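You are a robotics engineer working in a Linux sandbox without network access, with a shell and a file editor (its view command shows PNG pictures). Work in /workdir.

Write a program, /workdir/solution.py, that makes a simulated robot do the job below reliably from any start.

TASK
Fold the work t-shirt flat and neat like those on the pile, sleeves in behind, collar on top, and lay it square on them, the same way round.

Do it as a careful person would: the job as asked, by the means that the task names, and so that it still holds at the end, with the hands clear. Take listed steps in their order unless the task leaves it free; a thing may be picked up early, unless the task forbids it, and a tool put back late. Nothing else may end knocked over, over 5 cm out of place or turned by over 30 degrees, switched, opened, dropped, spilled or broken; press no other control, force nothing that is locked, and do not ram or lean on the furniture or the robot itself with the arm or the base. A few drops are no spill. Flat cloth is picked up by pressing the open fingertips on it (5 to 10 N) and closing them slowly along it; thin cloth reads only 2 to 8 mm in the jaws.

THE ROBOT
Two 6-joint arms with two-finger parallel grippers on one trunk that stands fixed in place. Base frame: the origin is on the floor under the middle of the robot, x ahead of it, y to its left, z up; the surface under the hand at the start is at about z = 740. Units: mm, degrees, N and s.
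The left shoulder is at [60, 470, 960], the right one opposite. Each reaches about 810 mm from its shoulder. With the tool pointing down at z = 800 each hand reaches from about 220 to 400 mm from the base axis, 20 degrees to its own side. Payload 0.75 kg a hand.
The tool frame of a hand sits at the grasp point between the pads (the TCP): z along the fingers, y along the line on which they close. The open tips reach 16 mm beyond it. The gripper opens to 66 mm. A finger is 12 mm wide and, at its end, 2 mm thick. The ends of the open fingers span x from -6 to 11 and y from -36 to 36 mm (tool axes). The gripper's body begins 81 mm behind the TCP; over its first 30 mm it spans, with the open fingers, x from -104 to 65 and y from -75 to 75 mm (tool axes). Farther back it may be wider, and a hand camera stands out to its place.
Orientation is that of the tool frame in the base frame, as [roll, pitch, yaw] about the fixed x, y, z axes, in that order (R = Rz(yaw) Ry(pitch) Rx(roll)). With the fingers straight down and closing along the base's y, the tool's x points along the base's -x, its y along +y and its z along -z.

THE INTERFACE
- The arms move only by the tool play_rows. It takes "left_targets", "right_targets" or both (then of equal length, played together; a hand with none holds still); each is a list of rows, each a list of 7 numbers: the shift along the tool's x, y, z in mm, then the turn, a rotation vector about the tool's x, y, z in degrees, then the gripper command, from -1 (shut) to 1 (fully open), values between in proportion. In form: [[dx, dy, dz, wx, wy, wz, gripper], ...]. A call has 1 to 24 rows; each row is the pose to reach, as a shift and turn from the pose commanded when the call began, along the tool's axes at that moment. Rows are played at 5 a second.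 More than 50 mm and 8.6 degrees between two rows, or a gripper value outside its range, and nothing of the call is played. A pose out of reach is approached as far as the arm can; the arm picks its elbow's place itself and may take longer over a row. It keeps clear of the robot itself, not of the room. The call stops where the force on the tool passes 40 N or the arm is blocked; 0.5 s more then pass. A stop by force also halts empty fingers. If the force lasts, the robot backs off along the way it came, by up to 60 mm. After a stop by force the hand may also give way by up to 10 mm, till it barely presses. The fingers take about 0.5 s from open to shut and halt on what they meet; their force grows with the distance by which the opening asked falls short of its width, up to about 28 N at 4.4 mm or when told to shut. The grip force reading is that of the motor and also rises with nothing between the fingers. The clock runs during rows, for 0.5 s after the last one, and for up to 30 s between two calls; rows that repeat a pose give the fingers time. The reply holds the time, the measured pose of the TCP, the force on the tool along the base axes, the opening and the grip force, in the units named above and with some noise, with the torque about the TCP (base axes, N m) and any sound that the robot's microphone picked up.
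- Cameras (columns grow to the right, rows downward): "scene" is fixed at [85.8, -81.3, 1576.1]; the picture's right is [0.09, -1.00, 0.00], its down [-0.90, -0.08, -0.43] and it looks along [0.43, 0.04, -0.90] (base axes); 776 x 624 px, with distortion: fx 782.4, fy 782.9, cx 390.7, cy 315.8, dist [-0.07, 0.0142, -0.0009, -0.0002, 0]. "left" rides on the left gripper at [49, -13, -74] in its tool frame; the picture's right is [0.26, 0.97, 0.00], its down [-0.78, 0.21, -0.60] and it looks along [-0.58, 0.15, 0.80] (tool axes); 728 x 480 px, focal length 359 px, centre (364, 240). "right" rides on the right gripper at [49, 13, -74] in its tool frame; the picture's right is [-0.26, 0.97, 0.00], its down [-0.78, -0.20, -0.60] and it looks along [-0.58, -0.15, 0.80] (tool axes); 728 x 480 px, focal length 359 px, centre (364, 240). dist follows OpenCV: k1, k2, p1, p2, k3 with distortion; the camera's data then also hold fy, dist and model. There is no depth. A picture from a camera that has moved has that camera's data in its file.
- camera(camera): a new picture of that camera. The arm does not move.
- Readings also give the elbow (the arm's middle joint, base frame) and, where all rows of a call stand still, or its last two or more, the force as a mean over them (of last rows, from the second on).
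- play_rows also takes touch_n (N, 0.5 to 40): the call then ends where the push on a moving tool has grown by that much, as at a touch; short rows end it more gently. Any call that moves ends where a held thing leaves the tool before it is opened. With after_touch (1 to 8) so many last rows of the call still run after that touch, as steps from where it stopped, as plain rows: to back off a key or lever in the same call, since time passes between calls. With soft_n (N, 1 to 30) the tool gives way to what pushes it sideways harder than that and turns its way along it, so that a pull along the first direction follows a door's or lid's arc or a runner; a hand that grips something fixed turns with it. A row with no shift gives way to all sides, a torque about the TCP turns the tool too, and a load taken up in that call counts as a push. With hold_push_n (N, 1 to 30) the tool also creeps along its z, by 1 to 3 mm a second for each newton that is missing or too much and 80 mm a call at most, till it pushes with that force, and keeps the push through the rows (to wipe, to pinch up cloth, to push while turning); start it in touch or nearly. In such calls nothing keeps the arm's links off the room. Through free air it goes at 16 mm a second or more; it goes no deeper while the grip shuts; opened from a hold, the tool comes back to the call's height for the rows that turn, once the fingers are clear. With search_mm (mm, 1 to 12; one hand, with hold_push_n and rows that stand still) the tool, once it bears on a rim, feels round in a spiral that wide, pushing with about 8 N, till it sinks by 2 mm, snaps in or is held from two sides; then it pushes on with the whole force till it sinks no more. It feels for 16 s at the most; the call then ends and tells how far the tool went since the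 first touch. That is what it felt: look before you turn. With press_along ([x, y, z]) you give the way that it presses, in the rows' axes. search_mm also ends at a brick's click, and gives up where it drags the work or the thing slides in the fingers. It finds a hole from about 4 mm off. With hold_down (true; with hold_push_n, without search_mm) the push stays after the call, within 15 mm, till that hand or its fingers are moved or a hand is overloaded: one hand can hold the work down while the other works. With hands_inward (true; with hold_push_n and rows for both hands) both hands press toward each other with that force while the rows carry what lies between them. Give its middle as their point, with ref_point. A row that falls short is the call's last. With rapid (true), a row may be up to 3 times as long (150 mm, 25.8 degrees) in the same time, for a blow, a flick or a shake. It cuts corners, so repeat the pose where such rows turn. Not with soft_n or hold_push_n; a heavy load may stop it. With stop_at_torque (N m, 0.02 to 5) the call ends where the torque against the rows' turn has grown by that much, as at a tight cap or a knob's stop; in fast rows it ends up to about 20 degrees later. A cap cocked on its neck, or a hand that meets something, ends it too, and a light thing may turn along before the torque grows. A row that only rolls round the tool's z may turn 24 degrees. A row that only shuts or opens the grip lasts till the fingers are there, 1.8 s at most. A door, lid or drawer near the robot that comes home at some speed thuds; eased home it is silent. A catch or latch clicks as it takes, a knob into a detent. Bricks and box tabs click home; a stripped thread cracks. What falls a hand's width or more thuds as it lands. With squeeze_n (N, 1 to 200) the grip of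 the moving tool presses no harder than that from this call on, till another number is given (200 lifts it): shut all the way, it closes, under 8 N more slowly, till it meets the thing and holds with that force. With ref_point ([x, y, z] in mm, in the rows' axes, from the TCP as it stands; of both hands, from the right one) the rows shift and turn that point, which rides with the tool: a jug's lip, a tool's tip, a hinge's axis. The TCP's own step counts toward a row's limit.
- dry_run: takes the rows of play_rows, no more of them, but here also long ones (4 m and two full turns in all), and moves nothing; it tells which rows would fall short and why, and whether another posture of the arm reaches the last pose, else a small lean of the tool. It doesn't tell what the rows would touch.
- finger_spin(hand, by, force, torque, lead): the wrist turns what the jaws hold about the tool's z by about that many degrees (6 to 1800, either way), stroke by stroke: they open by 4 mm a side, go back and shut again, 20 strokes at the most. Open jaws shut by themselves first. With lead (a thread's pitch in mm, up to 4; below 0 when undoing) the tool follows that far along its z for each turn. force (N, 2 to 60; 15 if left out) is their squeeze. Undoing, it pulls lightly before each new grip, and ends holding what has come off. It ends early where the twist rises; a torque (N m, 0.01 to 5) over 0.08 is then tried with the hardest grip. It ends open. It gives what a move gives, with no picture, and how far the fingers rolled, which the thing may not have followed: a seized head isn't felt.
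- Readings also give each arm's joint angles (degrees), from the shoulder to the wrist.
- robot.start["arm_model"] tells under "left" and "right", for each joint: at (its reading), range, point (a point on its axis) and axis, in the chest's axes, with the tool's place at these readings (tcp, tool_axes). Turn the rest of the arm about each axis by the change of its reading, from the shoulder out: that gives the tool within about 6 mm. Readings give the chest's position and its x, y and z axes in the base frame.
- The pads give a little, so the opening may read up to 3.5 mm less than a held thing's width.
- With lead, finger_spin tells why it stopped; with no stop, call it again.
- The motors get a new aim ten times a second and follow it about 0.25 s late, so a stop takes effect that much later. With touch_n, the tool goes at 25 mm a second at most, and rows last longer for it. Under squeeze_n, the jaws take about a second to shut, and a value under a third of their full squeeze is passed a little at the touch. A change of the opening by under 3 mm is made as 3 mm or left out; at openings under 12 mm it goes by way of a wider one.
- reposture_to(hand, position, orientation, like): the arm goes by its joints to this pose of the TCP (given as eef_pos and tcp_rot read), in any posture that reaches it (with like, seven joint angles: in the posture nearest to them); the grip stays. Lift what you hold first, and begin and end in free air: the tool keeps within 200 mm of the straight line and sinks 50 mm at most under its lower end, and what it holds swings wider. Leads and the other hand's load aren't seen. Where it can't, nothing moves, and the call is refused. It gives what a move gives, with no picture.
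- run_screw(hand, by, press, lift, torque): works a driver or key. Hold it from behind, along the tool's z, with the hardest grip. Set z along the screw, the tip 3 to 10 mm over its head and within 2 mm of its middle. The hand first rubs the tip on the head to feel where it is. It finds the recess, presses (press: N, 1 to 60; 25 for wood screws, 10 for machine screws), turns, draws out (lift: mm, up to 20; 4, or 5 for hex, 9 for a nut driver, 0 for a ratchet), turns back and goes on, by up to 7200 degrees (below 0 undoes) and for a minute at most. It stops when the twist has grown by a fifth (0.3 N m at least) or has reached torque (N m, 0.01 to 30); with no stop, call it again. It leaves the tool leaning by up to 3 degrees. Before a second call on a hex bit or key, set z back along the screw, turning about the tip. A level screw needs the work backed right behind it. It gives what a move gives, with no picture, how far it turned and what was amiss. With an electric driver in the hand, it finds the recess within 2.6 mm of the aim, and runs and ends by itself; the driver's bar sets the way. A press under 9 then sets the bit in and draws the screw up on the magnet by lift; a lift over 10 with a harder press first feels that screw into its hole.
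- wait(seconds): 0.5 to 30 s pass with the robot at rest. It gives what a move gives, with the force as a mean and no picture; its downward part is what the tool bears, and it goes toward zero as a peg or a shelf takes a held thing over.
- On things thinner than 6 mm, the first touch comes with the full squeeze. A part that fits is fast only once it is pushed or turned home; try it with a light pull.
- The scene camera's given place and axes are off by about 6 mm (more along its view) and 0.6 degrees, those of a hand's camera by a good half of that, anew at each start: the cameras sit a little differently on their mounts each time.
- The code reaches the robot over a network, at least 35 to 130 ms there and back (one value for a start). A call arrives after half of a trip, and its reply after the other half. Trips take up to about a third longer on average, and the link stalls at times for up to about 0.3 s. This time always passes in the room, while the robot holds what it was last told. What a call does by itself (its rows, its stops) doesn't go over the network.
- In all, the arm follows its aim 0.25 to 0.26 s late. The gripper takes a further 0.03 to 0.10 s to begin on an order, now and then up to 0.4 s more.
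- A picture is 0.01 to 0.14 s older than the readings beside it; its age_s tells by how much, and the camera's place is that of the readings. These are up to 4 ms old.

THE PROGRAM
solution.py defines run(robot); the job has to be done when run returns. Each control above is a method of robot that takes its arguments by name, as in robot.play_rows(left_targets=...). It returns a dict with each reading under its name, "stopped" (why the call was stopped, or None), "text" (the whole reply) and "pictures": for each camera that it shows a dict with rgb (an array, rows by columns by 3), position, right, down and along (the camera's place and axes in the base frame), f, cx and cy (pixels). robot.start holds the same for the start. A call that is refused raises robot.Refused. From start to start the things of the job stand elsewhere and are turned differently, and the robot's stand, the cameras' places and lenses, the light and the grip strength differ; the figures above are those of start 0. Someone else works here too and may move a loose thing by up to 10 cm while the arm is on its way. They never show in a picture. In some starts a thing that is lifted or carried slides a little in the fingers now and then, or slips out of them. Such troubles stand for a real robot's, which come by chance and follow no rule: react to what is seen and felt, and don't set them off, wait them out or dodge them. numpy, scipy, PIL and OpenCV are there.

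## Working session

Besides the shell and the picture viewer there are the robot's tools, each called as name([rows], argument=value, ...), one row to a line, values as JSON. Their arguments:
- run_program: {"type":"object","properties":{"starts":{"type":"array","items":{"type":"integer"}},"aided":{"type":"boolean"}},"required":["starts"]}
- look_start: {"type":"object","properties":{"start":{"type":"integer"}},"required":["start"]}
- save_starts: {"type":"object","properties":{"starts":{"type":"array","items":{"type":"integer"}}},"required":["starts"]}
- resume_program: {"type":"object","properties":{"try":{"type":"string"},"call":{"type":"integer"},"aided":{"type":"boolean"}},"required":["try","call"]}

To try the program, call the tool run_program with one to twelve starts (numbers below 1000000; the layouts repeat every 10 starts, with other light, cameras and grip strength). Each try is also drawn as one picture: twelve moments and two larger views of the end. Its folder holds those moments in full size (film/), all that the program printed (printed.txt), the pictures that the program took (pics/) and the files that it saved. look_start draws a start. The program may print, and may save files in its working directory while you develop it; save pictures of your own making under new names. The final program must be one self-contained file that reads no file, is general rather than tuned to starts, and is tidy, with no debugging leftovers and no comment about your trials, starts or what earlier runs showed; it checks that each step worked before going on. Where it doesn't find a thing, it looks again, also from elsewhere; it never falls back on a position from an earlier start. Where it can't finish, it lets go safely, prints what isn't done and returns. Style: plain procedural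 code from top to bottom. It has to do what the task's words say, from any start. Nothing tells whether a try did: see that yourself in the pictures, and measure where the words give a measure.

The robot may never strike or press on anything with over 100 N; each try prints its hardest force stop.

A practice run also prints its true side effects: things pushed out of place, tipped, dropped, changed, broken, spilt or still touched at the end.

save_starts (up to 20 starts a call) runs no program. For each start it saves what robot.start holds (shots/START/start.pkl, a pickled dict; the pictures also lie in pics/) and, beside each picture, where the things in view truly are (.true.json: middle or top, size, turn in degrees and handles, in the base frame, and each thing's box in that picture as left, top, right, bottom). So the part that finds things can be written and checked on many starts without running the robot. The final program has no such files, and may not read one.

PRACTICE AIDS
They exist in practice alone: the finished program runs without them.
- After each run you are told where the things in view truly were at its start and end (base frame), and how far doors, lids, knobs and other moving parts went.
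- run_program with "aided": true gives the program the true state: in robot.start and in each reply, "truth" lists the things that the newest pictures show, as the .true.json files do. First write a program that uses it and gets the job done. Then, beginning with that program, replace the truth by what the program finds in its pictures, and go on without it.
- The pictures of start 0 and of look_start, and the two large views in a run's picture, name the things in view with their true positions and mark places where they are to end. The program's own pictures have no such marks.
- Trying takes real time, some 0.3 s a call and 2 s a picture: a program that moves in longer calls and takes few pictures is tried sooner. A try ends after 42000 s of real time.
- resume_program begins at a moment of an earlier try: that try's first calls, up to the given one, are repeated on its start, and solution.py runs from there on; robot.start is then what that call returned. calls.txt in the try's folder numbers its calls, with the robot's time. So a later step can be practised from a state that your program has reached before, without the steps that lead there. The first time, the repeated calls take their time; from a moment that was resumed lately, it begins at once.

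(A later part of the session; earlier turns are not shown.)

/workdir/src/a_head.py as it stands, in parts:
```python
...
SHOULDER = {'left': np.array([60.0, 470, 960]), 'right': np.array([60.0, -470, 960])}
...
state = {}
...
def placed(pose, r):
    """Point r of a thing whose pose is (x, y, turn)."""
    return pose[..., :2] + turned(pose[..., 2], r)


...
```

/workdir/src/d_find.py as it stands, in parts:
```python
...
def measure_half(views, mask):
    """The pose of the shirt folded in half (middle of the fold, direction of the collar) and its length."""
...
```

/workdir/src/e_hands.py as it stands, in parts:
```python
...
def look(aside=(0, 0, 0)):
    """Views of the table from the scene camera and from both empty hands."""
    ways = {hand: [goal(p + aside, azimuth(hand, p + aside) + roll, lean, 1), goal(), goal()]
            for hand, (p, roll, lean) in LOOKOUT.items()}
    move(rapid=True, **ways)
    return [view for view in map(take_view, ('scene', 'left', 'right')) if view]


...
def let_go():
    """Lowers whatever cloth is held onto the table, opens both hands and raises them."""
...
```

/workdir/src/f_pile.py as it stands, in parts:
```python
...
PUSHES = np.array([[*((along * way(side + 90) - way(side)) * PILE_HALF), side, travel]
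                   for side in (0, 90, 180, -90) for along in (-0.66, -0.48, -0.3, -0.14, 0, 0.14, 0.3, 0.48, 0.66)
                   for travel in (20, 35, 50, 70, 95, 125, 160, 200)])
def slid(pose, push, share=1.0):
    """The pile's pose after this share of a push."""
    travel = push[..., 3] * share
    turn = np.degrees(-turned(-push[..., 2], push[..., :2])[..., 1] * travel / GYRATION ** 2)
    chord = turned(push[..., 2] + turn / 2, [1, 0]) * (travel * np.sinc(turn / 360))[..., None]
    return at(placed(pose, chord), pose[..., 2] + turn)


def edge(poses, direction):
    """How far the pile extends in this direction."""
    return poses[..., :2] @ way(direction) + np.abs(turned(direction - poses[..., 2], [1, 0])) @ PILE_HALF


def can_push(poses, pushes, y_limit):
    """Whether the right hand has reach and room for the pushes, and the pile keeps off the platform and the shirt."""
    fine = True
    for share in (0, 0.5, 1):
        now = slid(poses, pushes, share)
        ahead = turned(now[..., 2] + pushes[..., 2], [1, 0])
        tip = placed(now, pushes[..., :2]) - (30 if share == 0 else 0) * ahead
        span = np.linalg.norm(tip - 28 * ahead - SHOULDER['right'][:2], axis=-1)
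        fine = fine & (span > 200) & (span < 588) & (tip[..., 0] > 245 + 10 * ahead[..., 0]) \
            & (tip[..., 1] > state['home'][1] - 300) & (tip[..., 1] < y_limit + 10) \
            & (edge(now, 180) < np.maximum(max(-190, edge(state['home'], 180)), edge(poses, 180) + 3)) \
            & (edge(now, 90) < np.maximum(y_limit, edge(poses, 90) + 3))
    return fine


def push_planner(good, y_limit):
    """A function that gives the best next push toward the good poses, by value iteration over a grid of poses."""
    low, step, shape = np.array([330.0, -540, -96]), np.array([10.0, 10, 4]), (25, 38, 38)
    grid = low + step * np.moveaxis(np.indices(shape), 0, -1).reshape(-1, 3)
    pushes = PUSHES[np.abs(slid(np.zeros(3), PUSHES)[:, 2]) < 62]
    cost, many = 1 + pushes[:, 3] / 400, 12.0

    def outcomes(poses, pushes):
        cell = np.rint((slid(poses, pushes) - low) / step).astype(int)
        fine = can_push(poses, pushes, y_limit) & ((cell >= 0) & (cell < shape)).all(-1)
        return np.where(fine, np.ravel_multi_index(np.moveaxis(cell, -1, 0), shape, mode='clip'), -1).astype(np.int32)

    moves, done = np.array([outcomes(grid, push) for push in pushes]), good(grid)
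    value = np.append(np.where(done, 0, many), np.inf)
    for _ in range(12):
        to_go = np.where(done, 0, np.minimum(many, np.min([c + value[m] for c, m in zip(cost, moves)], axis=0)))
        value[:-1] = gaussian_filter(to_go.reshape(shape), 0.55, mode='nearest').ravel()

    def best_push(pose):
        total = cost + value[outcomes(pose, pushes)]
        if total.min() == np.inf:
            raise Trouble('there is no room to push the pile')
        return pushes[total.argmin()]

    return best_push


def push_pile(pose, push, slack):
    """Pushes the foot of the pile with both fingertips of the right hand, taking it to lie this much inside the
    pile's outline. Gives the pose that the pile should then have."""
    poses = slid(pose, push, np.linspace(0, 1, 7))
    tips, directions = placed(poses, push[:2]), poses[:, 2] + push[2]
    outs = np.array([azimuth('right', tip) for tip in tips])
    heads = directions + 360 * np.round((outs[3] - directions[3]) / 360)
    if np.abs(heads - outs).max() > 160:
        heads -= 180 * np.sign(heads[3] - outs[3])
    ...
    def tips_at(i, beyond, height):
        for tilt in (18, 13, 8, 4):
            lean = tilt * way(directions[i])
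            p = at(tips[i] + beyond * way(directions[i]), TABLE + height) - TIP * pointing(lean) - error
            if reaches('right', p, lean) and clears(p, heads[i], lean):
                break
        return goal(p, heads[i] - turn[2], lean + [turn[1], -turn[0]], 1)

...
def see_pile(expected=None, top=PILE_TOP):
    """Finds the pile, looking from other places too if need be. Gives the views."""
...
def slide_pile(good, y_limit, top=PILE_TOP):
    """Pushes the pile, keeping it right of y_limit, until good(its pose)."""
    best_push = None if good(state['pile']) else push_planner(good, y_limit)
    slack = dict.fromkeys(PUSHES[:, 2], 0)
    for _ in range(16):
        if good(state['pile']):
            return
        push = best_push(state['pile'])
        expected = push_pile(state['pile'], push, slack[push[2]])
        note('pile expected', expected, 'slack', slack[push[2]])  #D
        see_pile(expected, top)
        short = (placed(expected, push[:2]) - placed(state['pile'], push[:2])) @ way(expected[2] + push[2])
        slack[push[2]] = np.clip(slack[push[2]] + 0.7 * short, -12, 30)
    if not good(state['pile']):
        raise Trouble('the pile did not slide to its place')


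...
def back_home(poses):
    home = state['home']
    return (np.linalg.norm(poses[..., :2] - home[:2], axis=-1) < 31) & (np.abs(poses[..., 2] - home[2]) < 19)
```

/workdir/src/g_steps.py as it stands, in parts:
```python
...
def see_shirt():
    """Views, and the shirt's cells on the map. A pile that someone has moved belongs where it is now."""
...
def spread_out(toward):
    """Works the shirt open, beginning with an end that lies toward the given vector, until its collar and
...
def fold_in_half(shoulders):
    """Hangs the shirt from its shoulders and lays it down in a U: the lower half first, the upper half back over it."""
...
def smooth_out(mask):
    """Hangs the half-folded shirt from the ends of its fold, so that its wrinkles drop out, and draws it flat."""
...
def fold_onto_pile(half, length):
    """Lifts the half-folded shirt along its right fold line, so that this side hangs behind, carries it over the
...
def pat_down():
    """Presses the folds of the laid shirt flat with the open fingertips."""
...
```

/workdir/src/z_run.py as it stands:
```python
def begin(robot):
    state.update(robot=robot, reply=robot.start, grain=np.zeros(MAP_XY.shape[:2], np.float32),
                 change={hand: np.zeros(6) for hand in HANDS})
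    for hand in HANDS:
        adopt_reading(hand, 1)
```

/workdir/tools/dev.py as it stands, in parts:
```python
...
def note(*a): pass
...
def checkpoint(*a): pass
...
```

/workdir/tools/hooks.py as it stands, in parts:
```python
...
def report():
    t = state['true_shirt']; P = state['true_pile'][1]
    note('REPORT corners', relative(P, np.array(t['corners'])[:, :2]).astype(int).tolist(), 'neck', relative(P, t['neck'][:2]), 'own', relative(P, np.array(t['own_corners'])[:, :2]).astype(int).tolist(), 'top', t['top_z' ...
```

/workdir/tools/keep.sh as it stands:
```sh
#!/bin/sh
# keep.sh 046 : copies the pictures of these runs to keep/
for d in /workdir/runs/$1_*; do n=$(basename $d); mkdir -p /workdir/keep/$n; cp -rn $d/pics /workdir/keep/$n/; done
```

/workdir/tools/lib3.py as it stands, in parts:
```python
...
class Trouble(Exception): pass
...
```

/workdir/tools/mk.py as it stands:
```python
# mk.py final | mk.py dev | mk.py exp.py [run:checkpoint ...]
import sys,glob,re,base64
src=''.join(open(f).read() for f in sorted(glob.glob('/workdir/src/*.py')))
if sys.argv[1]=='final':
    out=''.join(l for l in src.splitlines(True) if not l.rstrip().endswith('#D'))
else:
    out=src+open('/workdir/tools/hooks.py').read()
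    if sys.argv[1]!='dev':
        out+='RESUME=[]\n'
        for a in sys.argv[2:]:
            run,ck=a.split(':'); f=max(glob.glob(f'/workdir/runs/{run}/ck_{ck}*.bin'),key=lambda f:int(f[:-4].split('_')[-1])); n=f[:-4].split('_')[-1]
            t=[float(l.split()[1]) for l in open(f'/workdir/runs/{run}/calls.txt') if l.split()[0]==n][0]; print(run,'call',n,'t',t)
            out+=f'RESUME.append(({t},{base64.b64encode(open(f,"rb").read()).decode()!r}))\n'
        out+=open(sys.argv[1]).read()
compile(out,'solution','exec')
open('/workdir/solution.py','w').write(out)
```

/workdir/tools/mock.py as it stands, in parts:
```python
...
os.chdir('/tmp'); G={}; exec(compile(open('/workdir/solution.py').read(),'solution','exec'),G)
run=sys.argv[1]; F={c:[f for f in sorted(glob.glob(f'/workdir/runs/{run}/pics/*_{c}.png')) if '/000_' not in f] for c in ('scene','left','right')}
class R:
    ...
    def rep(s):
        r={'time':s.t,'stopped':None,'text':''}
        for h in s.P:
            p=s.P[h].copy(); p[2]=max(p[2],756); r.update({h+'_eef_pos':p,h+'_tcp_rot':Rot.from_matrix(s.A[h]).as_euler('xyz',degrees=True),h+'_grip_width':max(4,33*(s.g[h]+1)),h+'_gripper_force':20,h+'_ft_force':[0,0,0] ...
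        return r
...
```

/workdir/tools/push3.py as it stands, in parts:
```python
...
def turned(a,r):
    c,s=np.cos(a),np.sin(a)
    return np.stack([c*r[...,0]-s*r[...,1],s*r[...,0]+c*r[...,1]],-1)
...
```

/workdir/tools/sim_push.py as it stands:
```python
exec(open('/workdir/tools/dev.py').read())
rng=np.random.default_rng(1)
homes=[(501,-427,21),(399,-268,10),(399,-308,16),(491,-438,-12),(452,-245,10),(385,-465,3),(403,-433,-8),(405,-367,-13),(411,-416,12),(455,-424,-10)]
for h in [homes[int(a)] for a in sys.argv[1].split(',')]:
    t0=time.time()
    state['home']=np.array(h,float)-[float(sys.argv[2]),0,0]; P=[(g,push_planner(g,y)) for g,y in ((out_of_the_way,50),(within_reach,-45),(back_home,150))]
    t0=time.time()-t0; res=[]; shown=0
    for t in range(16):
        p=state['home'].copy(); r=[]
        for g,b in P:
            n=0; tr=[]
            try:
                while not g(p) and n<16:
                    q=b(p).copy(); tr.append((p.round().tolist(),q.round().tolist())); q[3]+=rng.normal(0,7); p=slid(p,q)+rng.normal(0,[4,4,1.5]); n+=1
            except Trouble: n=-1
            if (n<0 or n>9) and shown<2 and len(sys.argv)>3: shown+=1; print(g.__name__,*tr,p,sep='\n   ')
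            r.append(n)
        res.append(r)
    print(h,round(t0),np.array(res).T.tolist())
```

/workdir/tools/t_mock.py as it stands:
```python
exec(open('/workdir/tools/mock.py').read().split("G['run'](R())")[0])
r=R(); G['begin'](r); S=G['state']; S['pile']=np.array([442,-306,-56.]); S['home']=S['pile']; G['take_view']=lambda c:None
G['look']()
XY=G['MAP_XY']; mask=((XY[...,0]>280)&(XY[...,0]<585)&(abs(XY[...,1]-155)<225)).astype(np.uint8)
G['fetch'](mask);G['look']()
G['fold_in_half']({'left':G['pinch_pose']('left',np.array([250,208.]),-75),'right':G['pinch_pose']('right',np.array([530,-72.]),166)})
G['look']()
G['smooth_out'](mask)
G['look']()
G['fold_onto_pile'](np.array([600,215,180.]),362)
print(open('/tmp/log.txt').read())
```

View /workdir/pics/m.png

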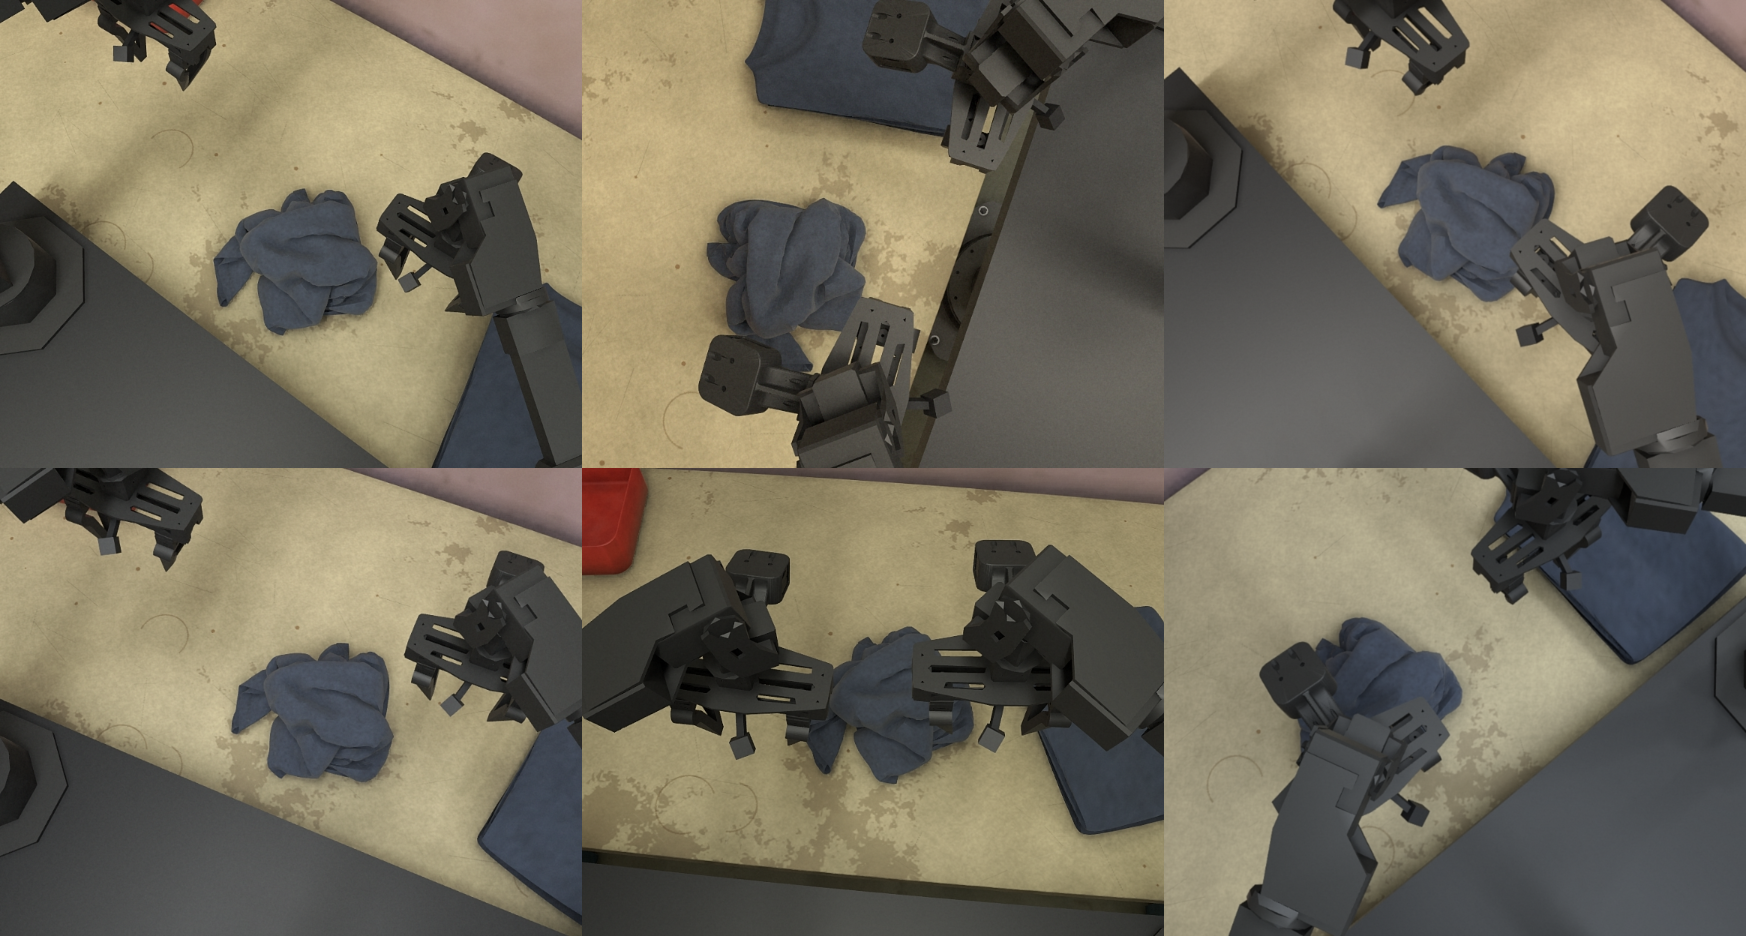

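```bash
cd /workdir && python3 - <<'EOF'
s=open('src/f_pile.py').read()
a=s.index('def can_push'); b=s.index('def push_pile')
s=s[:a]+'''def can_push(poses, pushes, y_limit):
    """Whether the right hand has reach and room for the pushes, and the pile keeps off the platform and the shirt."""
    limits = {180: max(-188, edge(state['home'], 180) + 8), 90: y_limit, -90: max(590, edge(state['home'], -90) + 50)}
    fine = True
    for share in (0, 0.5, 1):
        now = slid(poses, pushes, share)
        ahead = turned(now[..., 2] + pushes[..., 2], [1, 0])
        tip = placed(now, pushes[..., :2]) - (30 if share == 0 else 0) * ahead
        span = np.linalg.norm(tip - 28 * ahead - SHOULDER['right'][:2], axis=-1)
        fine = fine & (span > 200) & (span < 588) & (tip[..., 0] > 245 + 10 * ahead[..., 0]) \\
            & (tip[..., 1] > state['home'][1] - 320) & (tip[..., 1] < y_limit + 10)
        for direction, limit in limits.items():
            fine &= edge(now, direction) < np.maximum(limit, edge(poses, direction) + 3)
    return fine


def push_planner(good, y_limit):
    """A function that gives the best next push toward the good poses, by value iteration over a grid of poses."""
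    low, step, shape = np.array([330.0, -540, -96]), np.array([10.0, 10, 4]), (25, 38, 38)
    grid = low + step * np.moveaxis(np.indices(shape), 0, -1).reshape(-1, 3)
    pushes = PUSHES[np.abs(slid(np.zeros(3), PUSHES)[:, 2]) < 62]
    cost, many = 1 + pushes[:, 3] / 400, MANY

    def outcomes(poses, pushes):
        cell = np.rint((slid(poses, pushes) - low) / step).astype(int)
        fine = can_push(poses, pushes, y_limit) & ((cell >= 0) & (cell < shape)).all(-1)
        return np.where(fine, np.ravel_multi_index(np.moveaxis(cell, -1, 0), shape, mode='clip'), -1).astype(np.int32)

    moves, done = np.array([outcomes(grid, push) for push in pushes]), good(grid)
    value = np.append(np.where(done, 0, many), np.inf)
    for _ in range(30):
        to_go = np.where(done, 0, np.minimum(many, np.min([c + value[m] for c, m in zip(cost, moves)], axis=0)))
        value[:-1] = gaussian_filter(to_go.reshape(shape), SIG, mode='constant', cval=many).ravel()

    def best_push(pose):
        total = cost + value[outcomes(pose, pushes)]
        if total.min() == np.inf:
            raise Trouble('there is no room to push the pile')
        return pushes[total.argmin()]

    return best_push


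'''+s[b:]
open('src/f_pile.py','w').write(s)
s=open('tools/sim_push.py').read().replace("rng=","MANY=float(os.environ.get('MANY',20));SIG=float(os.environ.get('SIG',.8));rng=")
open('tools/sim_push.py','w').write(s)
EOF
(SIG=0.8 python3 tools/sim_push.py 1,2,6,8,0,4 12  > /tmp/a.txt &  SIG=1.1 MANY=25 python3 tools/sim_push.py 1,2,6,8,0,4 12 > /tmp/b.txt; wait); cat /tmp/a.txt /tmp/b.txt
```

```text
(399, -268, 10) 33 [[1, 1, 1, 1, 1, 1, 1, 1, 1, 1, 1, 1, 1, 1, 1, 1], [2, 3, 4, 2, 3, 4, 8, 3, 3, 4, 4, 3, 10, 2, 2, 3], [13, 4, 4, 5, 4, 5, 6, 6, 13, 4, 10, 4, 9, 5, 6, 5]]
(399, -308, 16) 33 [[1, 1, 1, 1, 1, 1, 1, 1, 1, 1, 1, 1, 1, 1, 1, 1], [2, 2, 4, 4, 2, 3, 3, 3, 3, 3, 3, 4, 4, 5, 2, 2], [2, 3, 4, 3, 3, 13, 5, 12, 9, 3, 6, 6, 4, 7, 7, 9]]
(403, -433, -8) 34 [[0, 0, 0, 0, 0, 0, 0, 0, 0, 0, 0, 0, 0, 0, 0, 0], [15, 1, 2, 11, 3, 4, 3, 2, 4, 3, 5, 4, 2, 10, 9, 4], [6, 6, 8, 6, 7, 5, 5, 4, 6, 16, 6, 6, 6, 5, 6, 5]]
(411, -416, 12) 33 [[0, 0, 0, 0, 0, 0, 0, 0, 0, 0, 0, 0, 0, 0, 0, 0], [4, 3, 3, 3, 3, 3, 3, 3, 3, 2, 3, 3, 3, 3, 3, 3], [3, 3, 7, 7, 3, 4, 6, 4, 4, 5, 5, 5, 3, 6, 5, 6]]
(501, -427, 21) 34 [[0, 0, 0, 0, 0, 0, 0, 0, 0, 0, 0, 0, 0, 0, 0, 0], [4, 4, 5, 4, 4, 4, 4, 4, 4, 4, 4, 4, 9, 4, 4, 4], [2, 2, 3, 3, 2, 2, 3, 3, 2, 3, 2, 2, 2, 3, 2, 3]]
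(452, -245, 10) 34 [[1, 1, 1, 1, 1, 1, 1, 1, 1, 1, 1, 1, 1, 1, 1, 1], [3, 3, 3, 4, 4, 3, 4, 4, 3, 3, 4, 3, 3, 4, 3, 3], [10, 5, 5, 11, 4, 4, 6, 8, 4, 5, 5, 4, 3, 5, 5, 5]]
(399, -268, 10) 33 [[1, 1, 1, 1, 1, 1, 1, 1, 1, 1, 1, 1, 1, 1, 1, 1], [2, 2, 2, 2, 2, 3, 2, 3, 3, 2, 3, 2, 3, 2, 4, 2], [6, 7, 12, 5, 3, 6, 6, 6, 4, 10, 3, 16, 4, 9, 5, 7]]
(399, -308, 16) 32 [[1, 1, 1, 1, 1, 1, 1, 1, 1, 1, 1, 1, 1, 1, 1, 1], [3, 4, 2, 4, 3, 3, 4, 4, 2, 4, 4, 2, 4, 3, 2, 3], [4, 4, 6, 4, 12, 10, 5, 14, 3, 3, 5, 9, 5, 8, 16, 3]]
(403, -433, -8) 34 [[0, 0, 0, 0, 0, 0, 0, 0, 0, 0, 0, 0, 0, 0, 0, 0], [3, 3, 3, 3, 3, 3, 3, 3, 3, 3, 3, 3, 3, 3, 3, 3], [4, 4, 2, 3, 4, 5, 15, 2, 6, 2, 3, 3, 6, 6, 5, 6]]
(411, -416, 12) 32 [[0, 0, 0, 0, 0, 0, 0, 0, 0, 0, 0, 0, 0, 0, 0, 0], [3, 3, 2, 3, 2, 3, 3, 3, 3, 3, 3, 4, 3, 3, 3, 3], [6, 3, 2, 5, 6, 3, 6, 4, 4, 5, 16, 3, 4, 7, 4, 4]]
(501, -427, 21) 33 [[0, 0, 0, 0, 0, 0, 0, 0, 0, 0, 0, 0, 0, 0, 0, 0], [4, 4, 4, 4, 4, 4, 4, 4, 4, 4, 4, 4, 4, 4, 4, 4], [3, 3, 3, 2, 2, 2, 2, 2, 3, 3, 2, 2, 2, 3, 3, 3]]
(452, -245, 10) 34 [[1, 1, 1, 1, 1, 1, 1, 1, 1, 1, 1, 1, 1, 1, 1, 1], [4, 4, 4, 5, 5, 3, 3, 2, 3, 3, 2, 2, 4, 3, 3, 4], [5, 4, 5, 6, 7, 4, 4, 8, 11, 8, 6, 4, 5, 3, 4, 4]]
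```

```bash
cd /workdir && python3 - <<'EOF'
s=open('src/f_pile.py').read()
s=s.replace("tip - 28 * ahead","tip - 4 * ahead").replace("for tilt in (18, 13, 8, 4):","for tilt in (18, 13, 8, 4, 0):")
s=s.replace("axis=-1) < 31) & (np.abs(poses[..., 2] - home[2]) < 19)","axis=-1) < 33) & (np.abs(poses[..., 2] - home[2]) < 20)")
open('src/f_pile.py','w').write(s)
EOF
(SIG=0.8 python3 tools/sim_push.py 1,2,6,8,5,4 6  > /tmp/a.txt &  SIG=1.05 MANY=20 python3 tools/sim_push.py 1,2,6,8,5,4 6 > /tmp/b.txt; wait); cat /tmp/a.txt /tmp/b.txt
```

```text
(399, -268, 10) 32 [[1, 1, 1, 1, 1, 1, 1, 1, 1, 1, 1, 1, 1, 1, 1, 1], [4, 2, 2, 2, 3, 2, 2, 3, 5, 3, 4, 2, 16, 4, 2, 2], [4, 3, 3, 3, 4, 2, 3, 4, 4, 4, 3, 5, 3, 4, 3, 3]]
(399, -308, 16) 33 [[1, 1, 1, 1, 1, 1, 1, 1, 1, 1, 1, 1, 1, 1, 1, 1], [3, 3, 4, 2, 3, 2, 2, 3, 2, 5, 4, 2, 2, 2, 2, 4], [3, 2, 3, 2, 3, 2, 3, 2, 2, 3, 3, 2, 3, 2, 3, 2]]
(403, -433, -8) 33 [[0, 0, 0, 0, 0, 0, 0, 0, 0, 0, 0, 0, 0, 0, 0, 0], [3, 3, 4, 2, 2, 3, 2, 2, 2, 2, 2, 3, 2, 3, 3, 2], [2, 2, 11, 1, 4, 2, 4, 2, 2, 3, 5, 1, 3, 2, 2, 4]]
(411, -416, 12) 32 [[0, 0, 0, 0, 0, 0, 0, 0, 0, 0, 0, 0, 0, 0, 0, 0], [3, 3, 3, 3, 3, 3, 3, 3, 3, 3, 3, 3, 3, 3, 3, 3], [2, 2, 4, 3, 2, 4, 2, 3, 2, 2, 2, 2, 3, 3, 3, 3]]
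(385, -465, 3) 30 [[0, 0, 0, 0, 0, 0, 0, 0, 0, 0, 0, 0, 0, 0, 0, 0], [4, 7, 6, 3, 4, 6, 3, 4, 3, 4, 3, 4, 5, 3, 5, 5], [3, 1, 2, 4, 4, 3, 3, 5, 2, 3, 3, 4, 4, 4, 2, 4]]
(452, -245, 10) 29 [[1, 1, 1, 1, 1, 1, 1, 1, 1, 1, 1, 1, 1, 1, 1, 1], [3, 3, 3, 4, 3, 3, 3, 6, 3, 3, 3, 3, 3, 3, 3, 3], [4, 3, 2, 3, 3, 2, 3, 3, 3, 3, 2, 3, 2, 3, 4, 3]]
(399, -268, 10) 32 [[1, 1, 1, 1, 1, 1, 1, 1, 1, 1, 1, 1, 1, 1, 1, 1], [4, 2, 2, 2, 3, 3, 5, 3, 2, 3, 4, 2, 3, 4, 3, 3], [4, 3, 3, 3, 3, 3, 3, 4, 3, 4, 3, 5, 4, 2, 3, 15]]
(399, -308, 16) 34 [[1, 1, 1, 1, 1, 1, 1, 1, 1, 1, 1, 1, 1, 1, 1, 1], [3, 3, 3, 2, 5, 4, 2, 9, 2, 2, 2, 2, 2, 3, 2, 2], [2, 3, 3, 2, 3, 2, 3, 3, 2, 2, 2, 2, 3, 2, 2, 2]]
(403, -433, -8) 32 [[0, 0, 0, 0, 0, 0, 0, 0, 0, 0, 0, 0, 0, 0, 0, 0], [3, 3, 3, 2, 3, 3, 3, 3, 3, 3, 3, 3, 3, 3, 3, 3], [2, 2, 2, 1, 2, 2, 2, 2, 2, 2, 2, 2, 2, 2, 2, 2]]
(411, -416, 12) 31 [[0, 0, 0, 0, 0, 0, 0, 0, 0, 0, 0, 0, 0, 0, 0, 0], [3, 3, 3, 3, 3, 3, 3, 3, 3, 3, 3, 3, 3, 4, 3, 3], [3, 6, 3, 4, 3, 2, 3, 2, 4, 3, 3, 3, 2, 2, 2, 2]]
(385, -465, 3) 30 [[0, 0, 0, 0, 0, 0, 0, 0, 0, 0, 0, 0, 0, 0, 0, 0], [3, 3, 9, 11, 6, 2, 3, 3, 4, 3, 5, 3, 3, 3, 4, 3], [4, 2, 2, 2, 2, 3, 4, 4, 2, 3, 2, 5, 5, 3, 4, 5]]
(452, -245, 10) 30 [[1, 1, 1, 1, 1, 1, 1, 2, 1, 1, 1, 1, 1, 1, 1, 1], [3, 2, 2, 3, 2, 3, 3, 3, 3, 2, 3, 2, 2, 2, 3, 2], [2, 2, 2, 3, 5, 2, 3, 4, 2, 2, 3, 2, 3, 3, 2, 2]]
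```

```bash
cd /workdir && sed -i 's/MANY$/20.0/; s/SIG, mode/0.95, mode/; s/for _ in range(16):/for _ in range(20):/' src/f_pile.py && grep -n "20.0\|0.95" src/f_pile.py && cat > exp.py <<'EOF'
def run(robot):
    try:
        begin(robot)
        see_pile(); state['home'] = state['pile']
        toward = [0, 0.2]
        for attempt in range(2):
            try:
                poses = spread_out(toward)
                checkpoint('spread')
                fold_in_half(poses)
                views, mask = see_shirt()
                checkpoint('half')
                smooth_out(mask)
                views, mask = see_shirt()
                checkpoint('smooth')
                half, length = measure_half(views, mask)
                break
            except Trouble:
                note(_tb.format_exc()); let_go(); toward = [0, -3]
        else:
            return
        slide_pile(within_reach, -45)
        half, length = measure_half(*see_shirt())
        state['half'] = half, length
        checkpoint('ready')
        fold_onto_pile(half, length)
        look(); report()
        checkpoint('laid')
        pat_down()
        for aside in ((0, 0, 0), (30, 120, -60), (60, 0, -100)):
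            look(aside); report()
        checkpoint('patted')
        see_pile(state['pile'], 800)
        slide_pile(back_home, 150, 800)
        look(); report()
        checkpoint('end')
    except Exception:
        note(_tb.format_exc())
EOF
python3 tools/mk.py exp.py; sed -i 's#/workdir/runs/{run}/pics#/workdir/keep/{run}/pics#' tools/mock.py; cat >> tools/t_mock.py <<'EOF'
EOF
sed -i "s/^print(open/G['look']();G['pat_down']()\nprint(open/; s/G\['take_view'\]=lambda c:None/G['take_view']=lambda c:None;G['report']=lambda:None/" tools/t_mock.py; python3 tools/t_mock.py 046_start36 | cut -c1-150
```

```text
49:    cost, many = 1 + pushes[:, 3] / 400, 20.0
60:        value[:-1] = gaussian_filter(to_go.reshape(shape), 0.95, mode='constant', cval=many).ravel()Traceback (most recent call last):
  File "/workdir/tools/t_mock.py", line 10, in <module>
    G['fold_onto_pile'](np.array([600,215,180.]),362)
    ~~~~~~~~~~~~~~~~~~~^^^^^^^^^^^^^^^^^^^^^^^^^^^^^^
  File "solution", line 971, in fold_onto_pile
  File "solution", line 958, in take_fold_line
Trouble: the right hand does not get all layers
```

```bash
cd /workdir && sed -i 's/max(4,33/max(6,33/' tools/mock.py; python3 tools/t_mock.py 046_start36 | cut -c1-70 | awk '{printf "%s%s", substr($0,1,48), (NR%3?" | ":"\n")}'
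```

```text
 #1 t2.9 l [ 380  260 1320  135   33  -22] err [ |  #1 t2.9 r [ 400 -420 1330 -160   38    6] err [ |  #2 t6.0 r [298 -52 956  45   0   0] err [0 0 0]
 #3 t7.3 r [298 -52 906  45   0   0] err [0 0 0] |  #4 t8.6 r [298 -52 791  45   0   0] err [0 0 0] |  #5 t9.7 r [298 -52 756  45   0   0] err [0 0 0]
 #6 t10.4 r [298 -52 750  45   0   0] err [0 0 6 |  #7 t11.1 r [298 -52 743  45   0   0] err [ 0  0 |  #8 t11.8 r [298 -52 737  45   0   0] err [ 0  0
 #9 t12.5 r [298 -52 731  45   0   0] err [ 0  0 | pinch right miss [ 0. -0.  0.] |  #10 t14.8 r [298 -52 731  45   0   0] err [ 0  
 #11 t15.5 r [298 -52 776  45   0   0] err [0 0  |  #12 t20.8 r [350  20 955  75  20  36] err [0 0  |  #13 t22.5 r [320 -90 790  90   0   0] err [0 0 
 #14 t24.2 r [320 -90 910  90   0   0] err [0 0  |  #15 t28.1 l [ 380  260 1320  135   33  -22] err |  #15 t28.1 r [ 400 -420 1330 -160   38    6] err
 #16 t32.6 l [251 204 955 -69  -5  14] err [0 0  |  #16 t32.6 r [526 -71 955 166  19   0] err [0 0  |  #17 t33.9 l [251 204 905 -69  -5  14] err [0 0 
 #17 t33.9 r [526 -71 905 166  16  -2] err [0 0  |  #18 t35.2 l [251 204 790 -69  -5  14] err [0 0  |  #18 t35.2 r [526 -71 790 166  15  -4] err [0 0 
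 #19 t36.3 l [251 204 755 -69  -5  14] err [0 0  |  #19 t36.3 r [526 -71 755 166  15  -4] err [0 0  |  #20 t37.0 l [251 204 753 -69  -5  14] err [0 0 
 #20 t37.0 r [526 -71 746 166  15  -4] err [ 0   |  #21 t37.7 l [251 204 750 -69  -5  14] err [0 0  |  #21 t37.7 r [526 -71 737 166  15  -4] err [ 0  
 #22 t38.4 l [251 204 747 -69  -5  14] err [0 0  |  #22 t38.4 r [526 -71 728 166  15  -4] err [ 0   |  #23 t39.1 l [251 204 744 -69  -5  14] err [ 0  
 #24 t39.8 l [251 204 741 -69  -5  14] err [ 0   |  #25 t40.5 l [251 204 738 -69  -5  14] err [ 0   |  #26 t41.2 l [251 204 735 -69  -5  14] err [ 0  
pinch left miss [ 0.  -0.   0.5] | pinch right miss [0.  0.  0.5] |  #27 t43.5 l [252 203 735 -69  -5  14] err [ 0  
 #27 t43.5 r [525 -71 728 166  15  -4] err [ 0   |  #28 t44.2 l [252 203 780 -69  -5  14] err [0 0  |  #28 t44.2 r [525 -71 773 166  15  -4] err [0 0 
 #29 t45.3 l [252 203 910 -69  -5  14] err [0 0  |  #29 t45.3 r [525 -71 903 166  15  -3] err [0 0  |  #30 t49.4 l [ 270  352 1405  -90   30  -61] err
 #30 t49.4 r [ 270  -42 1405   90   30   61] err |  #31 t54.7 l [372 352 925 -90   0   0] err [0 0  |  #31 t54.7 r [372 -42 925  90   0   0] err [0 0 
 #32 t56.0 l [298 352 775 -90   0   0] err [0 0  |  #32 t56.0 r [298 -42 775  90   0   0] err [0 0  |  #33 t57.7 l [298 352 895 -90   0   0] err [0 0 
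 #33 t57.7 r [298 -42 895  90   0   0] err [0 0  |  #34 t61.6 l [ 380  260 1320  135   33  -22] err |  #34 t61.6 r [ 400 -420 1330 -160   38    6] err
fold ends {'left': (array([570., 353.]), np.floa |  #35 t64.9 l [570 353 956 -90   0   0] err [0 0  |  #35 t64.9 r [568 -52 953  78   8  33] err [0 0 
 #36 t66.2 l [570 353 906 -90   0   0] err [0 0  |  #36 t66.2 r [568 -52 903  78   7  32] err [0 0  |  #37 t67.5 l [570 353 791 -90   0   0] err [0 0 
 #37 t67.5 r [568 -52 788  78   7  32] err [0 0  |  #38 t68.6 l [570 353 756 -90   0   0] err [0 0  |  #38 t68.6 r [568 -52 753  78   7  32] err [0 0 
 #39 t69.3 l [570 353 749 -90   0   0] err [0 0  |  #39 t69.3 r [568 -52 744  78   7  32] err [ 0   |  #40 t70.0 l [570 353 741 -90   0   0] err [ 0  
 #40 t70.0 r [568 -52 735  78   7  32] err [ 0   |  #41 t70.7 l [570 353 734 -90   0   0] err [ 0   |  #41 t70.7 r [568 -52 726  78   8  33] err [ 0  
pinch left miss [0. 0. 0.] | pinch right miss [ 0.  -0.   2.6] |  #42 t73.0 l [570 352 734 -90   0   0] err [ 0  
 #42 t73.0 r [568 -50 726  78   8  34] err [ 0   |  #43 t73.7 l [570 352 779 -90   0   0] err [0 0  |  #43 t73.7 r [568 -50 771  78   8  34] err [0 0 
 #44 t77.0 l [ 238  415 1166  -90    0    0] err |  #44 t77.0 r [ 236   10 1165   78    7   18] err |  #45 t80.3 l [592 415 776 -90   0   0] err [0 0 
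 #45 t80.3 r [585   8 773  78  28  26] err [0 0  |  #46 t82.0 l [592 415 896 -90   0   0] err [0 0  |  #46 t82.0 r [585   8 893  78  28  26] err [0 0 
 #47 t85.7 l [ 380  260 1320  135   33  -22] err |  #47 t85.7 r [ 400 -420 1330 -160   38    6] err |  #48 t90.0 l [451 -95 960 114  20 -29] err [0 0 
 #48 t90.0 r [ 607 -327  960  114    1    0] err |  #49 t92.1 l [ 480  200 1050    0    0    0] err |  #49 t92.1 r [ 400 -250 1050   30    0    0] err
 #50 t93.6 l [576  69 955 -13  26  -7] err [0 0  |  #50 t93.6 r [318  69 955 -10  22   0] err [0 0  |  #51 t94.9 l [576  69 905 -13  23  -5] err [0 0 
 #51 t94.9 r [318  69 905 -10  21  -3] err [0 0  |  #52 t96.2 l [576  69 790 -13  23  -5] err [0 0  |  #52 t96.2 r [318  69 790 -10  21  -4] err [0 0 
 #53 t97.3 l [576  69 755 -13  23  -5] err [0 0  |  #53 t97.3 r [318  69 755 -10  21  -4] err [0 0  |  #54 t98.0 l [576  69 746 -13  23  -5] err [ 0  
 #54 t98.0 r [318  69 746 -10  21  -4] err [ 0   |  #55 t98.7 l [576  69 737 -13  23  -5] err [ 0   |  #55 t98.7 r [318  69 737 -10  21  -4] err [ 0  
 #56 t99.4 l [576  69 728 -13  23  -5] err [ 0   |  #56 t99.4 r [318  69 728 -10  21  -4] err [ 0   | pinch left miss [ 0.  -0.   1.4]
pinch right miss [ 0.  -0.   1.1] |  #57 t101.7 l [577  69 728 -13  23  -5] err [ 0  |  #57 t101.7 r [320  69 728 -10  21  -4] err [ 0 
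 #58 t102.4 l [577  69 746 -13  23  -5] err [ 0  |  #58 t102.4 r [320  69 746 -10  21  -4] err [ 0  | widths 6 6 {'left': 18, 'right': 276}
 #59 t103.3 l [577  69 806 -13  23  -5] err [0 0 |  #59 t103.3 r [320  69 806 -10  21  -4] err [0 0 |  #60 t108.2 l [ 500   84 1280   80   51  -30] er
 #60 t108.2 r [ 500 -184 1280   80   47   13] er |  #61 t110.5 l [ 435  -89 1268  114   43  -64] er |  #61 t110.5 r [ 582 -328 1275  114   46   13] er
CHECKPOINT hang 61 |  #62 t113.6 l [ 221 -237 1067   94   13  -57] er |  #62 t113.6 r [ 374 -473 1075  114    0    0] er
 #63 t117.3 l [450 -89 807 114  15 -21] err [0 0 |  #63 t117.3 r [ 604 -317  809  114    0    0] er |  #64 t119.0 l [450 -89 927 114  18 -25] err [0 0
 #64 t119.0 r [ 604 -317  929  114    0    0] er |  #65 t123.3 l [ 380  260 1320  135   33  -22] er |  #65 t123.3 r [ 400 -420 1330 -160   38    6] er
 #66 t127.8 r [ 288 -229  884  -56    0    0] er |  #67 t129.9 r [ 358 -182  884  -56    0    0] er |  #68 t132.0 r [ 429 -134  884  -56    0    0] er
 #69 t136.1 r [ 492 -188  884   34    0    0] er |  #70 t138.4 r [ 565 -295  884   34    0    0] er |  #71 t141.1 r [ 386 -416  884   34    0    0] er
 #72 t143.4 r [ 330 -333  884   34    0    0] er |  #73 t145.5 r [ 282 -269  884   34    0    0] er |  #74 t147.6 r [ 352 -270  884   34    0    0] er
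 #75 t149.9 r [ 426 -353  884   34    0    0] er |  | 
```

run_program(starts=[40,41,42,43], aided=true)

```text
start 40: the program ran to its end; ended at 118 s after 77 calls; force stops 0; side effects: none; picture: runs/048_start40/film.png
truly, at the start (base frame, mm): work t-shirt middle [479.0, -78.0, 782.0], its own corners (two of the hem, then the upper outer ends) [[448.0, -24.0, 742.0], [388.0, -80.0, 741.0], [519.0, -139.0, 741.0], [373.0, 32.0, 741.0]], the middle of its top edge [506.0, -73.0, 748.0], 13% lying open; folded work shirt middle [501.0, -427.0, 769.0], turned -69.0 degrees; folded work shirt middle [505.0, -438.0, 749.0], turned -71.0 degrees
truly, at the end (base frame, mm): work t-shirt middle [408.0, 178.0, 769.0], its own corners (two of the hem, then the upper outer ends) [[298.0, 101.0, 744.0], [507.0, 354.0, 741.0], [255.0, 197.0, 741.0], [372.0, 112.0, 768.0]], the middle of its top edge [370.0, 148.0, 776.0], 23% lying open

start 41: the program ran to its end; ended at 148 s after 94 calls; force stops 0; side effects: ts pile was pushed out of place; picture: runs/048_start41/film.png
truly, at the start (base frame, mm): work t-shirt middle [374.0, 172.0, 782.0], its own corners (two of the hem, then the upper outer ends) [[331.0, 218.0, 742.0], [286.0, 149.0, 741.0], [427.0, 123.0, 741.0], [245.0, 254.0, 741.0]], the middle of its top edge [399.0, 183.0, 748.0], 13% lying open; folded work shirt middle [399.0, -268.0, 769.0], turned -80.0 degrees; folded work shirt middle [404.0, -267.0, 749.0], turned -83.0 degrees
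truly, at the end (base frame, mm): work t-shirt middle [425.0, 214.0, 764.0], its own corners (two of the hem, then the upper outer ends) [[291.0, 76.0, 742.0], [334.0, 475.0, 766.0], [543.0, 407.0, 750.0], [385.0, 114.0, 821.0]], the middle of its top edge [340.0, 153.0, 755.0], 34% lying open

start 42: the program ran to its end; ended at 133 s after 81 calls; force stops 0; side effects: none; picture: runs/048_start42/film.png
truly, at the start (base frame, mm): work t-shirt middle [353.0, 138.0, 782.0], its own corners (two of the hem, then the upper outer ends) [[338.0, 200.0, 742.0], [265.0, 161.0, 741.0], [375.0, 69.0, 741.0], [280.0, 273.0, 741.0]], the middle of its top edge [380.0, 136.0, 748.0], 13% lying open; folded work shirt middle [399.0, -308.0, 769.0], turned -74.0 degrees; folded work shirt middle [404.0, -314.0, 749.0], turned -76.0 degrees
truly, at the end (base frame, mm): work t-shirt middle [404.0, 181.0, 775.0], its own corners (two of the hem, then the upper outer ends) [[475.0, 107.0, 743.0], [305.0, 383.0, 744.0], [470.0, 272.0, 743.0], [397.0, 66.0, 765.0]], the middle of its top edge [338.0, 232.0, 779.0], 19% lying open

start 43: the program ran to its end; ended at 129 s after 84 calls; force stops 0; side effects: none; picture: runs/048_start43/film.png
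truly, at the start (base frame, mm): work t-shirt middle [439.0, -140.0, 782.0], its own corners (two of the hem, then the upper outer ends) [[433.0, -77.0, 742.0], [355.0, -103.0, 741.0], [450.0, -211.0, 741.0], [388.0, 5.0, 741.0]], the middle of its top edge [466.0, -146.0, 748.0], 13% lying open; folded work shirt middle [491.0, -438.0, 769.0], turned -102.0 degrees; folded work shirt middle [493.0, -444.0, 749.0], turned -105.0 degrees
truly, at the end (base frame, mm): work t-shirt middle [396.0, 204.0, 774.0], its own corners (two of the hem, then the upper outer ends) [[279.0, 136.0, 742.0], [492.0, 433.0, 752.0], [251.0, 284.0, 741.0], [420.0, 97.0, 783.0]], the middle of its top edge [401.0, 127.0, 758.0], 24% lying open
```

```bash
cd /workdir; tools/keep.sh 048; for s in 40 41 42 43; do echo == $s; grep -v -E "^ #|TRUE|^reading|^pile" runs/048_start$s/log.txt | cut -c1-170; done
```

```text
== 40
pinch left miss [ 2.  -0.6  1.4]
CHECKPOINT unspread 28
rope [480.7 560.4 756. ] [325.3 -51.3 756. ] 631.1
pinch left miss [ 1.4 -1.5  2. ]
pinch right miss [1.9 0.1 1.6]
collar [ 338.    39.  -131.9] 0.33
shoulder left [254. 226.] -75.96 slope 34.11 bulge 6.79
shoulder right [520. -68.] 154.47 slope 16.33 bulge 15.11
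CHECKPOINT unspread 48
rope [568.8 530.  756. ] [ 650.3 -102.9  752.4] 638.19
pinch left miss [ 0.8 -2.2 -0.2]
pinch right miss [1.9 2.9 7.9]
Traceback (most recent call last):
  File "solution.py", line 1056, in run
    poses = spread_out(toward)
  File "solution.py", line 892, in spread_out
    stretch_out(mask)
    ~~~~~~~~~~~^^^^^^
  File "solution.py", line 866, in stretch_out
    pinch({'left': left, 'right': right})
    ~~~~~^^^^^^^^^^^^^^^^^^^^^^^^^^^^^^^^
  File "solution.py", line 654, in pinch
    check_hold(poses)
    ~~~~~~~~~~^^^^^^^
  File "solution.py", line 253, in check_hold
    raise Trouble(f'the {hand} hand holds no cloth')
<run_path>.Trouble: the left hand holds no cloth

pinch right miss [3.8 4.  8.4]
STOP None ["right hand out of reach, approached as far as the arm can: row 18 (row 18: the arm can't take that pose from this posture; short by 26.0 mm and 0.0 degrees)"]
Traceback (most recent call last):
  File "solution.py", line 1056, in run
    poses = spread_out(toward)
  File "solution.py", line 887, in spread_out
    fetch(mask)
    ~~~~~^^^^^^
  File "solution.py", line 841, in fetch
    move(right=[goal(aim('right') + [0, 0, 120]), goal([390, 130, 1280], 60, 0), goal([380, 130, 1120]),
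    ~~~~^^^^^^^^^^^^^^^^^^^^^^^^^^^^^^^^^^^^^^^^^^^^^^^^^^^^^^^^^^^^^^^^^^^^^^^^^^^^^^^^^^^^^^^^^^^^^^^^
  File "solution.py", line 208, in move
    play({hand: rows[hand][first:first + 24] for hand in rows}, rapid)
    ~~~~^^^^^^^^^^^^^^^^^^^^^^^^^^^^^^^^^^^^^^^^^^^^^^^^^^^^^^^^^^^^^^
  File "solution.py", line 195, in play
    raise Trouble(reply['stopped'] or 'a pose was out of reach')
<run_path>.Trouble: a pose was out of reach

== 41
push [ 26. 143. -90.  95.] lag [ 4.3 -5.4 -0.6]
pinch left miss [2.3 1.3 3.3]
CHECKPOINT unspread 37
rope [452.9 575.1 756. ] [325.5 -44.1 756. ] 632.13
pinch left miss [1.6 0.7 1.6]
pinch right miss [ 0.7 -0.4 -1.1]
collar [ 428.   533.  -248.3] 0.06
CHECKPOINT unspread 56
rope [568.7 525.1 756. ] [ 644.3 -103.9  752.4] 633.5
pinch left miss [1.2 0.8 1.7]
pinch right miss [1.1 0.1 8.2]
collar [ 446.   544.  -254.6] 0.06
Traceback (most recent call last):
  File "solution.py", line 1056, in run
    poses = spread_out(toward)
  File "solution.py", line 897, in spread_out
    raise Trouble('the shirt did not fall open')
<run_path>.Trouble: the shirt did not fall open

pinch right miss [ 3.2 -1.9  8.2]
STOP None ["right hand out of reach, approached as far as the arm can: row 19 (row 19: the arm can't take that pose from this posture; short by 26.0 mm and 0.0 degrees)"]
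Traceback (most recent call last):
  File "solution.py", line 1056, in run
    poses = spread_out(toward)
  File "solution.py", line 887, in spread_out
    fetch(mask)
    ~~~~~^^^^^^
  File "solution.py", line 841, in fetch
    move(right=[goal(aim('right') + [0, 0, 120]), goal([390, 130, 1280], 60, 0), goal([380, 130, 1120]),
    ~~~~^^^^^^^^^^^^^^^^^^^^^^^^^^^^^^^^^^^^^^^^^^^^^^^^^^^^^^^^^^^^^^^^^^^^^^^^^^^^^^^^^^^^^^^^^^^^^^^^
  File "solution.py", line 208, in move
    play({hand: rows[hand][first:first + 24] for hand in rows}, rapid)
    ~~~~^^^^^^^^^^^^^^^^^^^^^^^^^^^^^^^^^^^^^^^^^^^^^^^^^^^^^^^^^^^^^^
  File "solution.py", line 195, in play
    raise Trouble(reply['stopped'] or 'a pose was out of reach')
<run_path>.Trouble: a pose was out of reach

== 42
push [122.8 143.  -90.   35. ] lag [2.5 3.  7.3]
pinch left miss [ 0.4  0.1 -0.5]
CHECKPOINT unspread 37
rope [352.8 558.4 756. ] [344.  -64.1 756. ] 622.53
pinch left miss [ 1.  -1.4  2.3]
pinch right miss [0.1 0.7 0.3]
collar [ 259.   456.  -241.4] 0.07
CHECKPOINT unspread 56
rope [224.6 461.5 754.9] [595.3 -53.5 753.9] 634.5
STOP None ["left hand out of reach, approached as far as the arm can: row 1 (row 1: the arm would meet the robot's body; short by 4.0 mm and 0.0 degrees)"]
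Traceback (most recent call last):
  File "solution.py", line 1056, in run
    poses = spread_out(toward)
  File "solution.py", line 892, in spread_out
    stretch_out(mask)
    ~~~~~~~~~~~^^^^^^
  File "solution.py", line 866, in stretch_out
    pinch({'left': left, 'right': right})
    ~~~~~^^^^^^^^^^^^^^^^^^^^^^^^^^^^^^^^
  File "solution.py", line 648, in pinch
    move(step=15, **{hand: [goal(p + aim(hand) - measured(hand))] for hand, p in places.items()})
    ~~~~^^^^^^^^^^^^^^^^^^^^^^^^^^^^^^^^^^^^^^^^^^^^^^^^^^^^^^^^^^^^^^^^^^^^^^^^^^^^^^^^^^^^^^^^^
  File "solution.py", line 208, in move
    play({hand: rows[hand][first:first + 24] for hand in rows}, rapid)
    ~~~~^^^^^^^^^^^^^^^^^^^^^^^^^^^^^^^^^^^^^^^^^^^^^^^^^^^^^^^^^^^^^^
  File "solution.py", line 195, in play
    raise Trouble(reply['stopped'] or 'a pose was out of reach')
<run_path>.Trouble: a pose was out of reach

pinch right miss [-0.2  4.5  6.2]
STOP None ["right hand out of reach, approached as far as the arm can: row 18 (row 18: the arm can't take that pose from this posture; short by 35.0 mm and 0.0 degrees)"]
Traceback (most recent call last):
  File "solution.py", line 1056, in run
    poses = spread_out(toward)
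  File "solution.py", line 887, in spread_out
    fetch(mask)
    ~~~~~^^^^^^
  File "solution.py", line 841, in fetch
    move(right=[goal(aim('right') + [0, 0, 120]), goal([390, 130, 1280], 60, 0), goal([380, 130, 1120]),
    ~~~~^^^^^^^^^^^^^^^^^^^^^^^^^^^^^^^^^^^^^^^^^^^^^^^^^^^^^^^^^^^^^^^^^^^^^^^^^^^^^^^^^^^^^^^^^^^^^^^^
  File "solution.py", line 208, in move
    play({hand: rows[hand][first:first + 24] for hand in rows}, rapid)
    ~~~~^^^^^^^^^^^^^^^^^^^^^^^^^^^^^^^^^^^^^^^^^^^^^^^^^^^^^^^^^^^^^^
  File "solution.py", line 195, in play
    raise Trouble(reply['stopped'] or 'a pose was out of reach')
<run_path>.Trouble: a pose was out of reach

== 43
pinch left miss [ 1.2 -1.7  0.1]
CHECKPOINT unspread 28
rope [410.1 563.5 756. ] [327.1 -70.6 756. ] 639.48
no registration left
pinch left miss [ 2.6 -3.9  4.7]
pinch right miss [1.5 0.7 2.9]
collar [662.    0.    9.2] 0.22
CHECKPOINT unspread 46
rope [228.2 422.1 755.2] [597.  -60.7 753.4] 607.57
pinch left miss [ 3.1 -2.1  3.1]
pinch right miss [ 4.5  4.1 11.6]
collar [ 319.    82.  -141.9] 0.12
Traceback (most recent call last):
  File "solution.py", line 1056, in run
    poses = spread_out(toward)
  File "solution.py", line 897, in spread_out
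    raise Trouble('the shirt did not fall open')
<run_path>.Trouble: the shirt did not fall open

pinch right miss [2.2 2.8 9.7]
STOP None ["right hand out of reach, approached as far as the arm can: row 19 (row 19: the arm can't take that pose from this posture; short by 19.0 mm and 0.0 degrees)"]
Traceback (most recent call last):
  File "solution.py", line 1056, in run
    poses = spread_out(toward)
  File "solution.py", line 887, in spread_out
    fetch(mask)
    ~~~~~^^^^^^
  File "solution.py", line 841, in fetch
    move(right=[goal(aim('right') + [0, 0, 120]), goal([390, 130, 1280], 60, 0), goal([380, 130, 1120]),
    ~~~~^^^^^^^^^^^^^^^^^^^^^^^^^^^^^^^^^^^^^^^^^^^^^^^^^^^^^^^^^^^^^^^^^^^^^^^^^^^^^^^^^^^^^^^^^^^^^^^^
  File "solution.py", line 208, in move
    play({hand: rows[hand][first:first + 24] for hand in rows}, rapid)
    ~~~~^^^^^^^^^^^^^^^^^^^^^^^^^^^^^^^^^^^^^^^^^^^^^^^^^^^^^^^^^^^^^^
  File "solution.py", line 195, in play
    raise Trouble(reply['stopped'] or 'a pose was out of reach')
<run_path>.Trouble: a pose was out of reach
```

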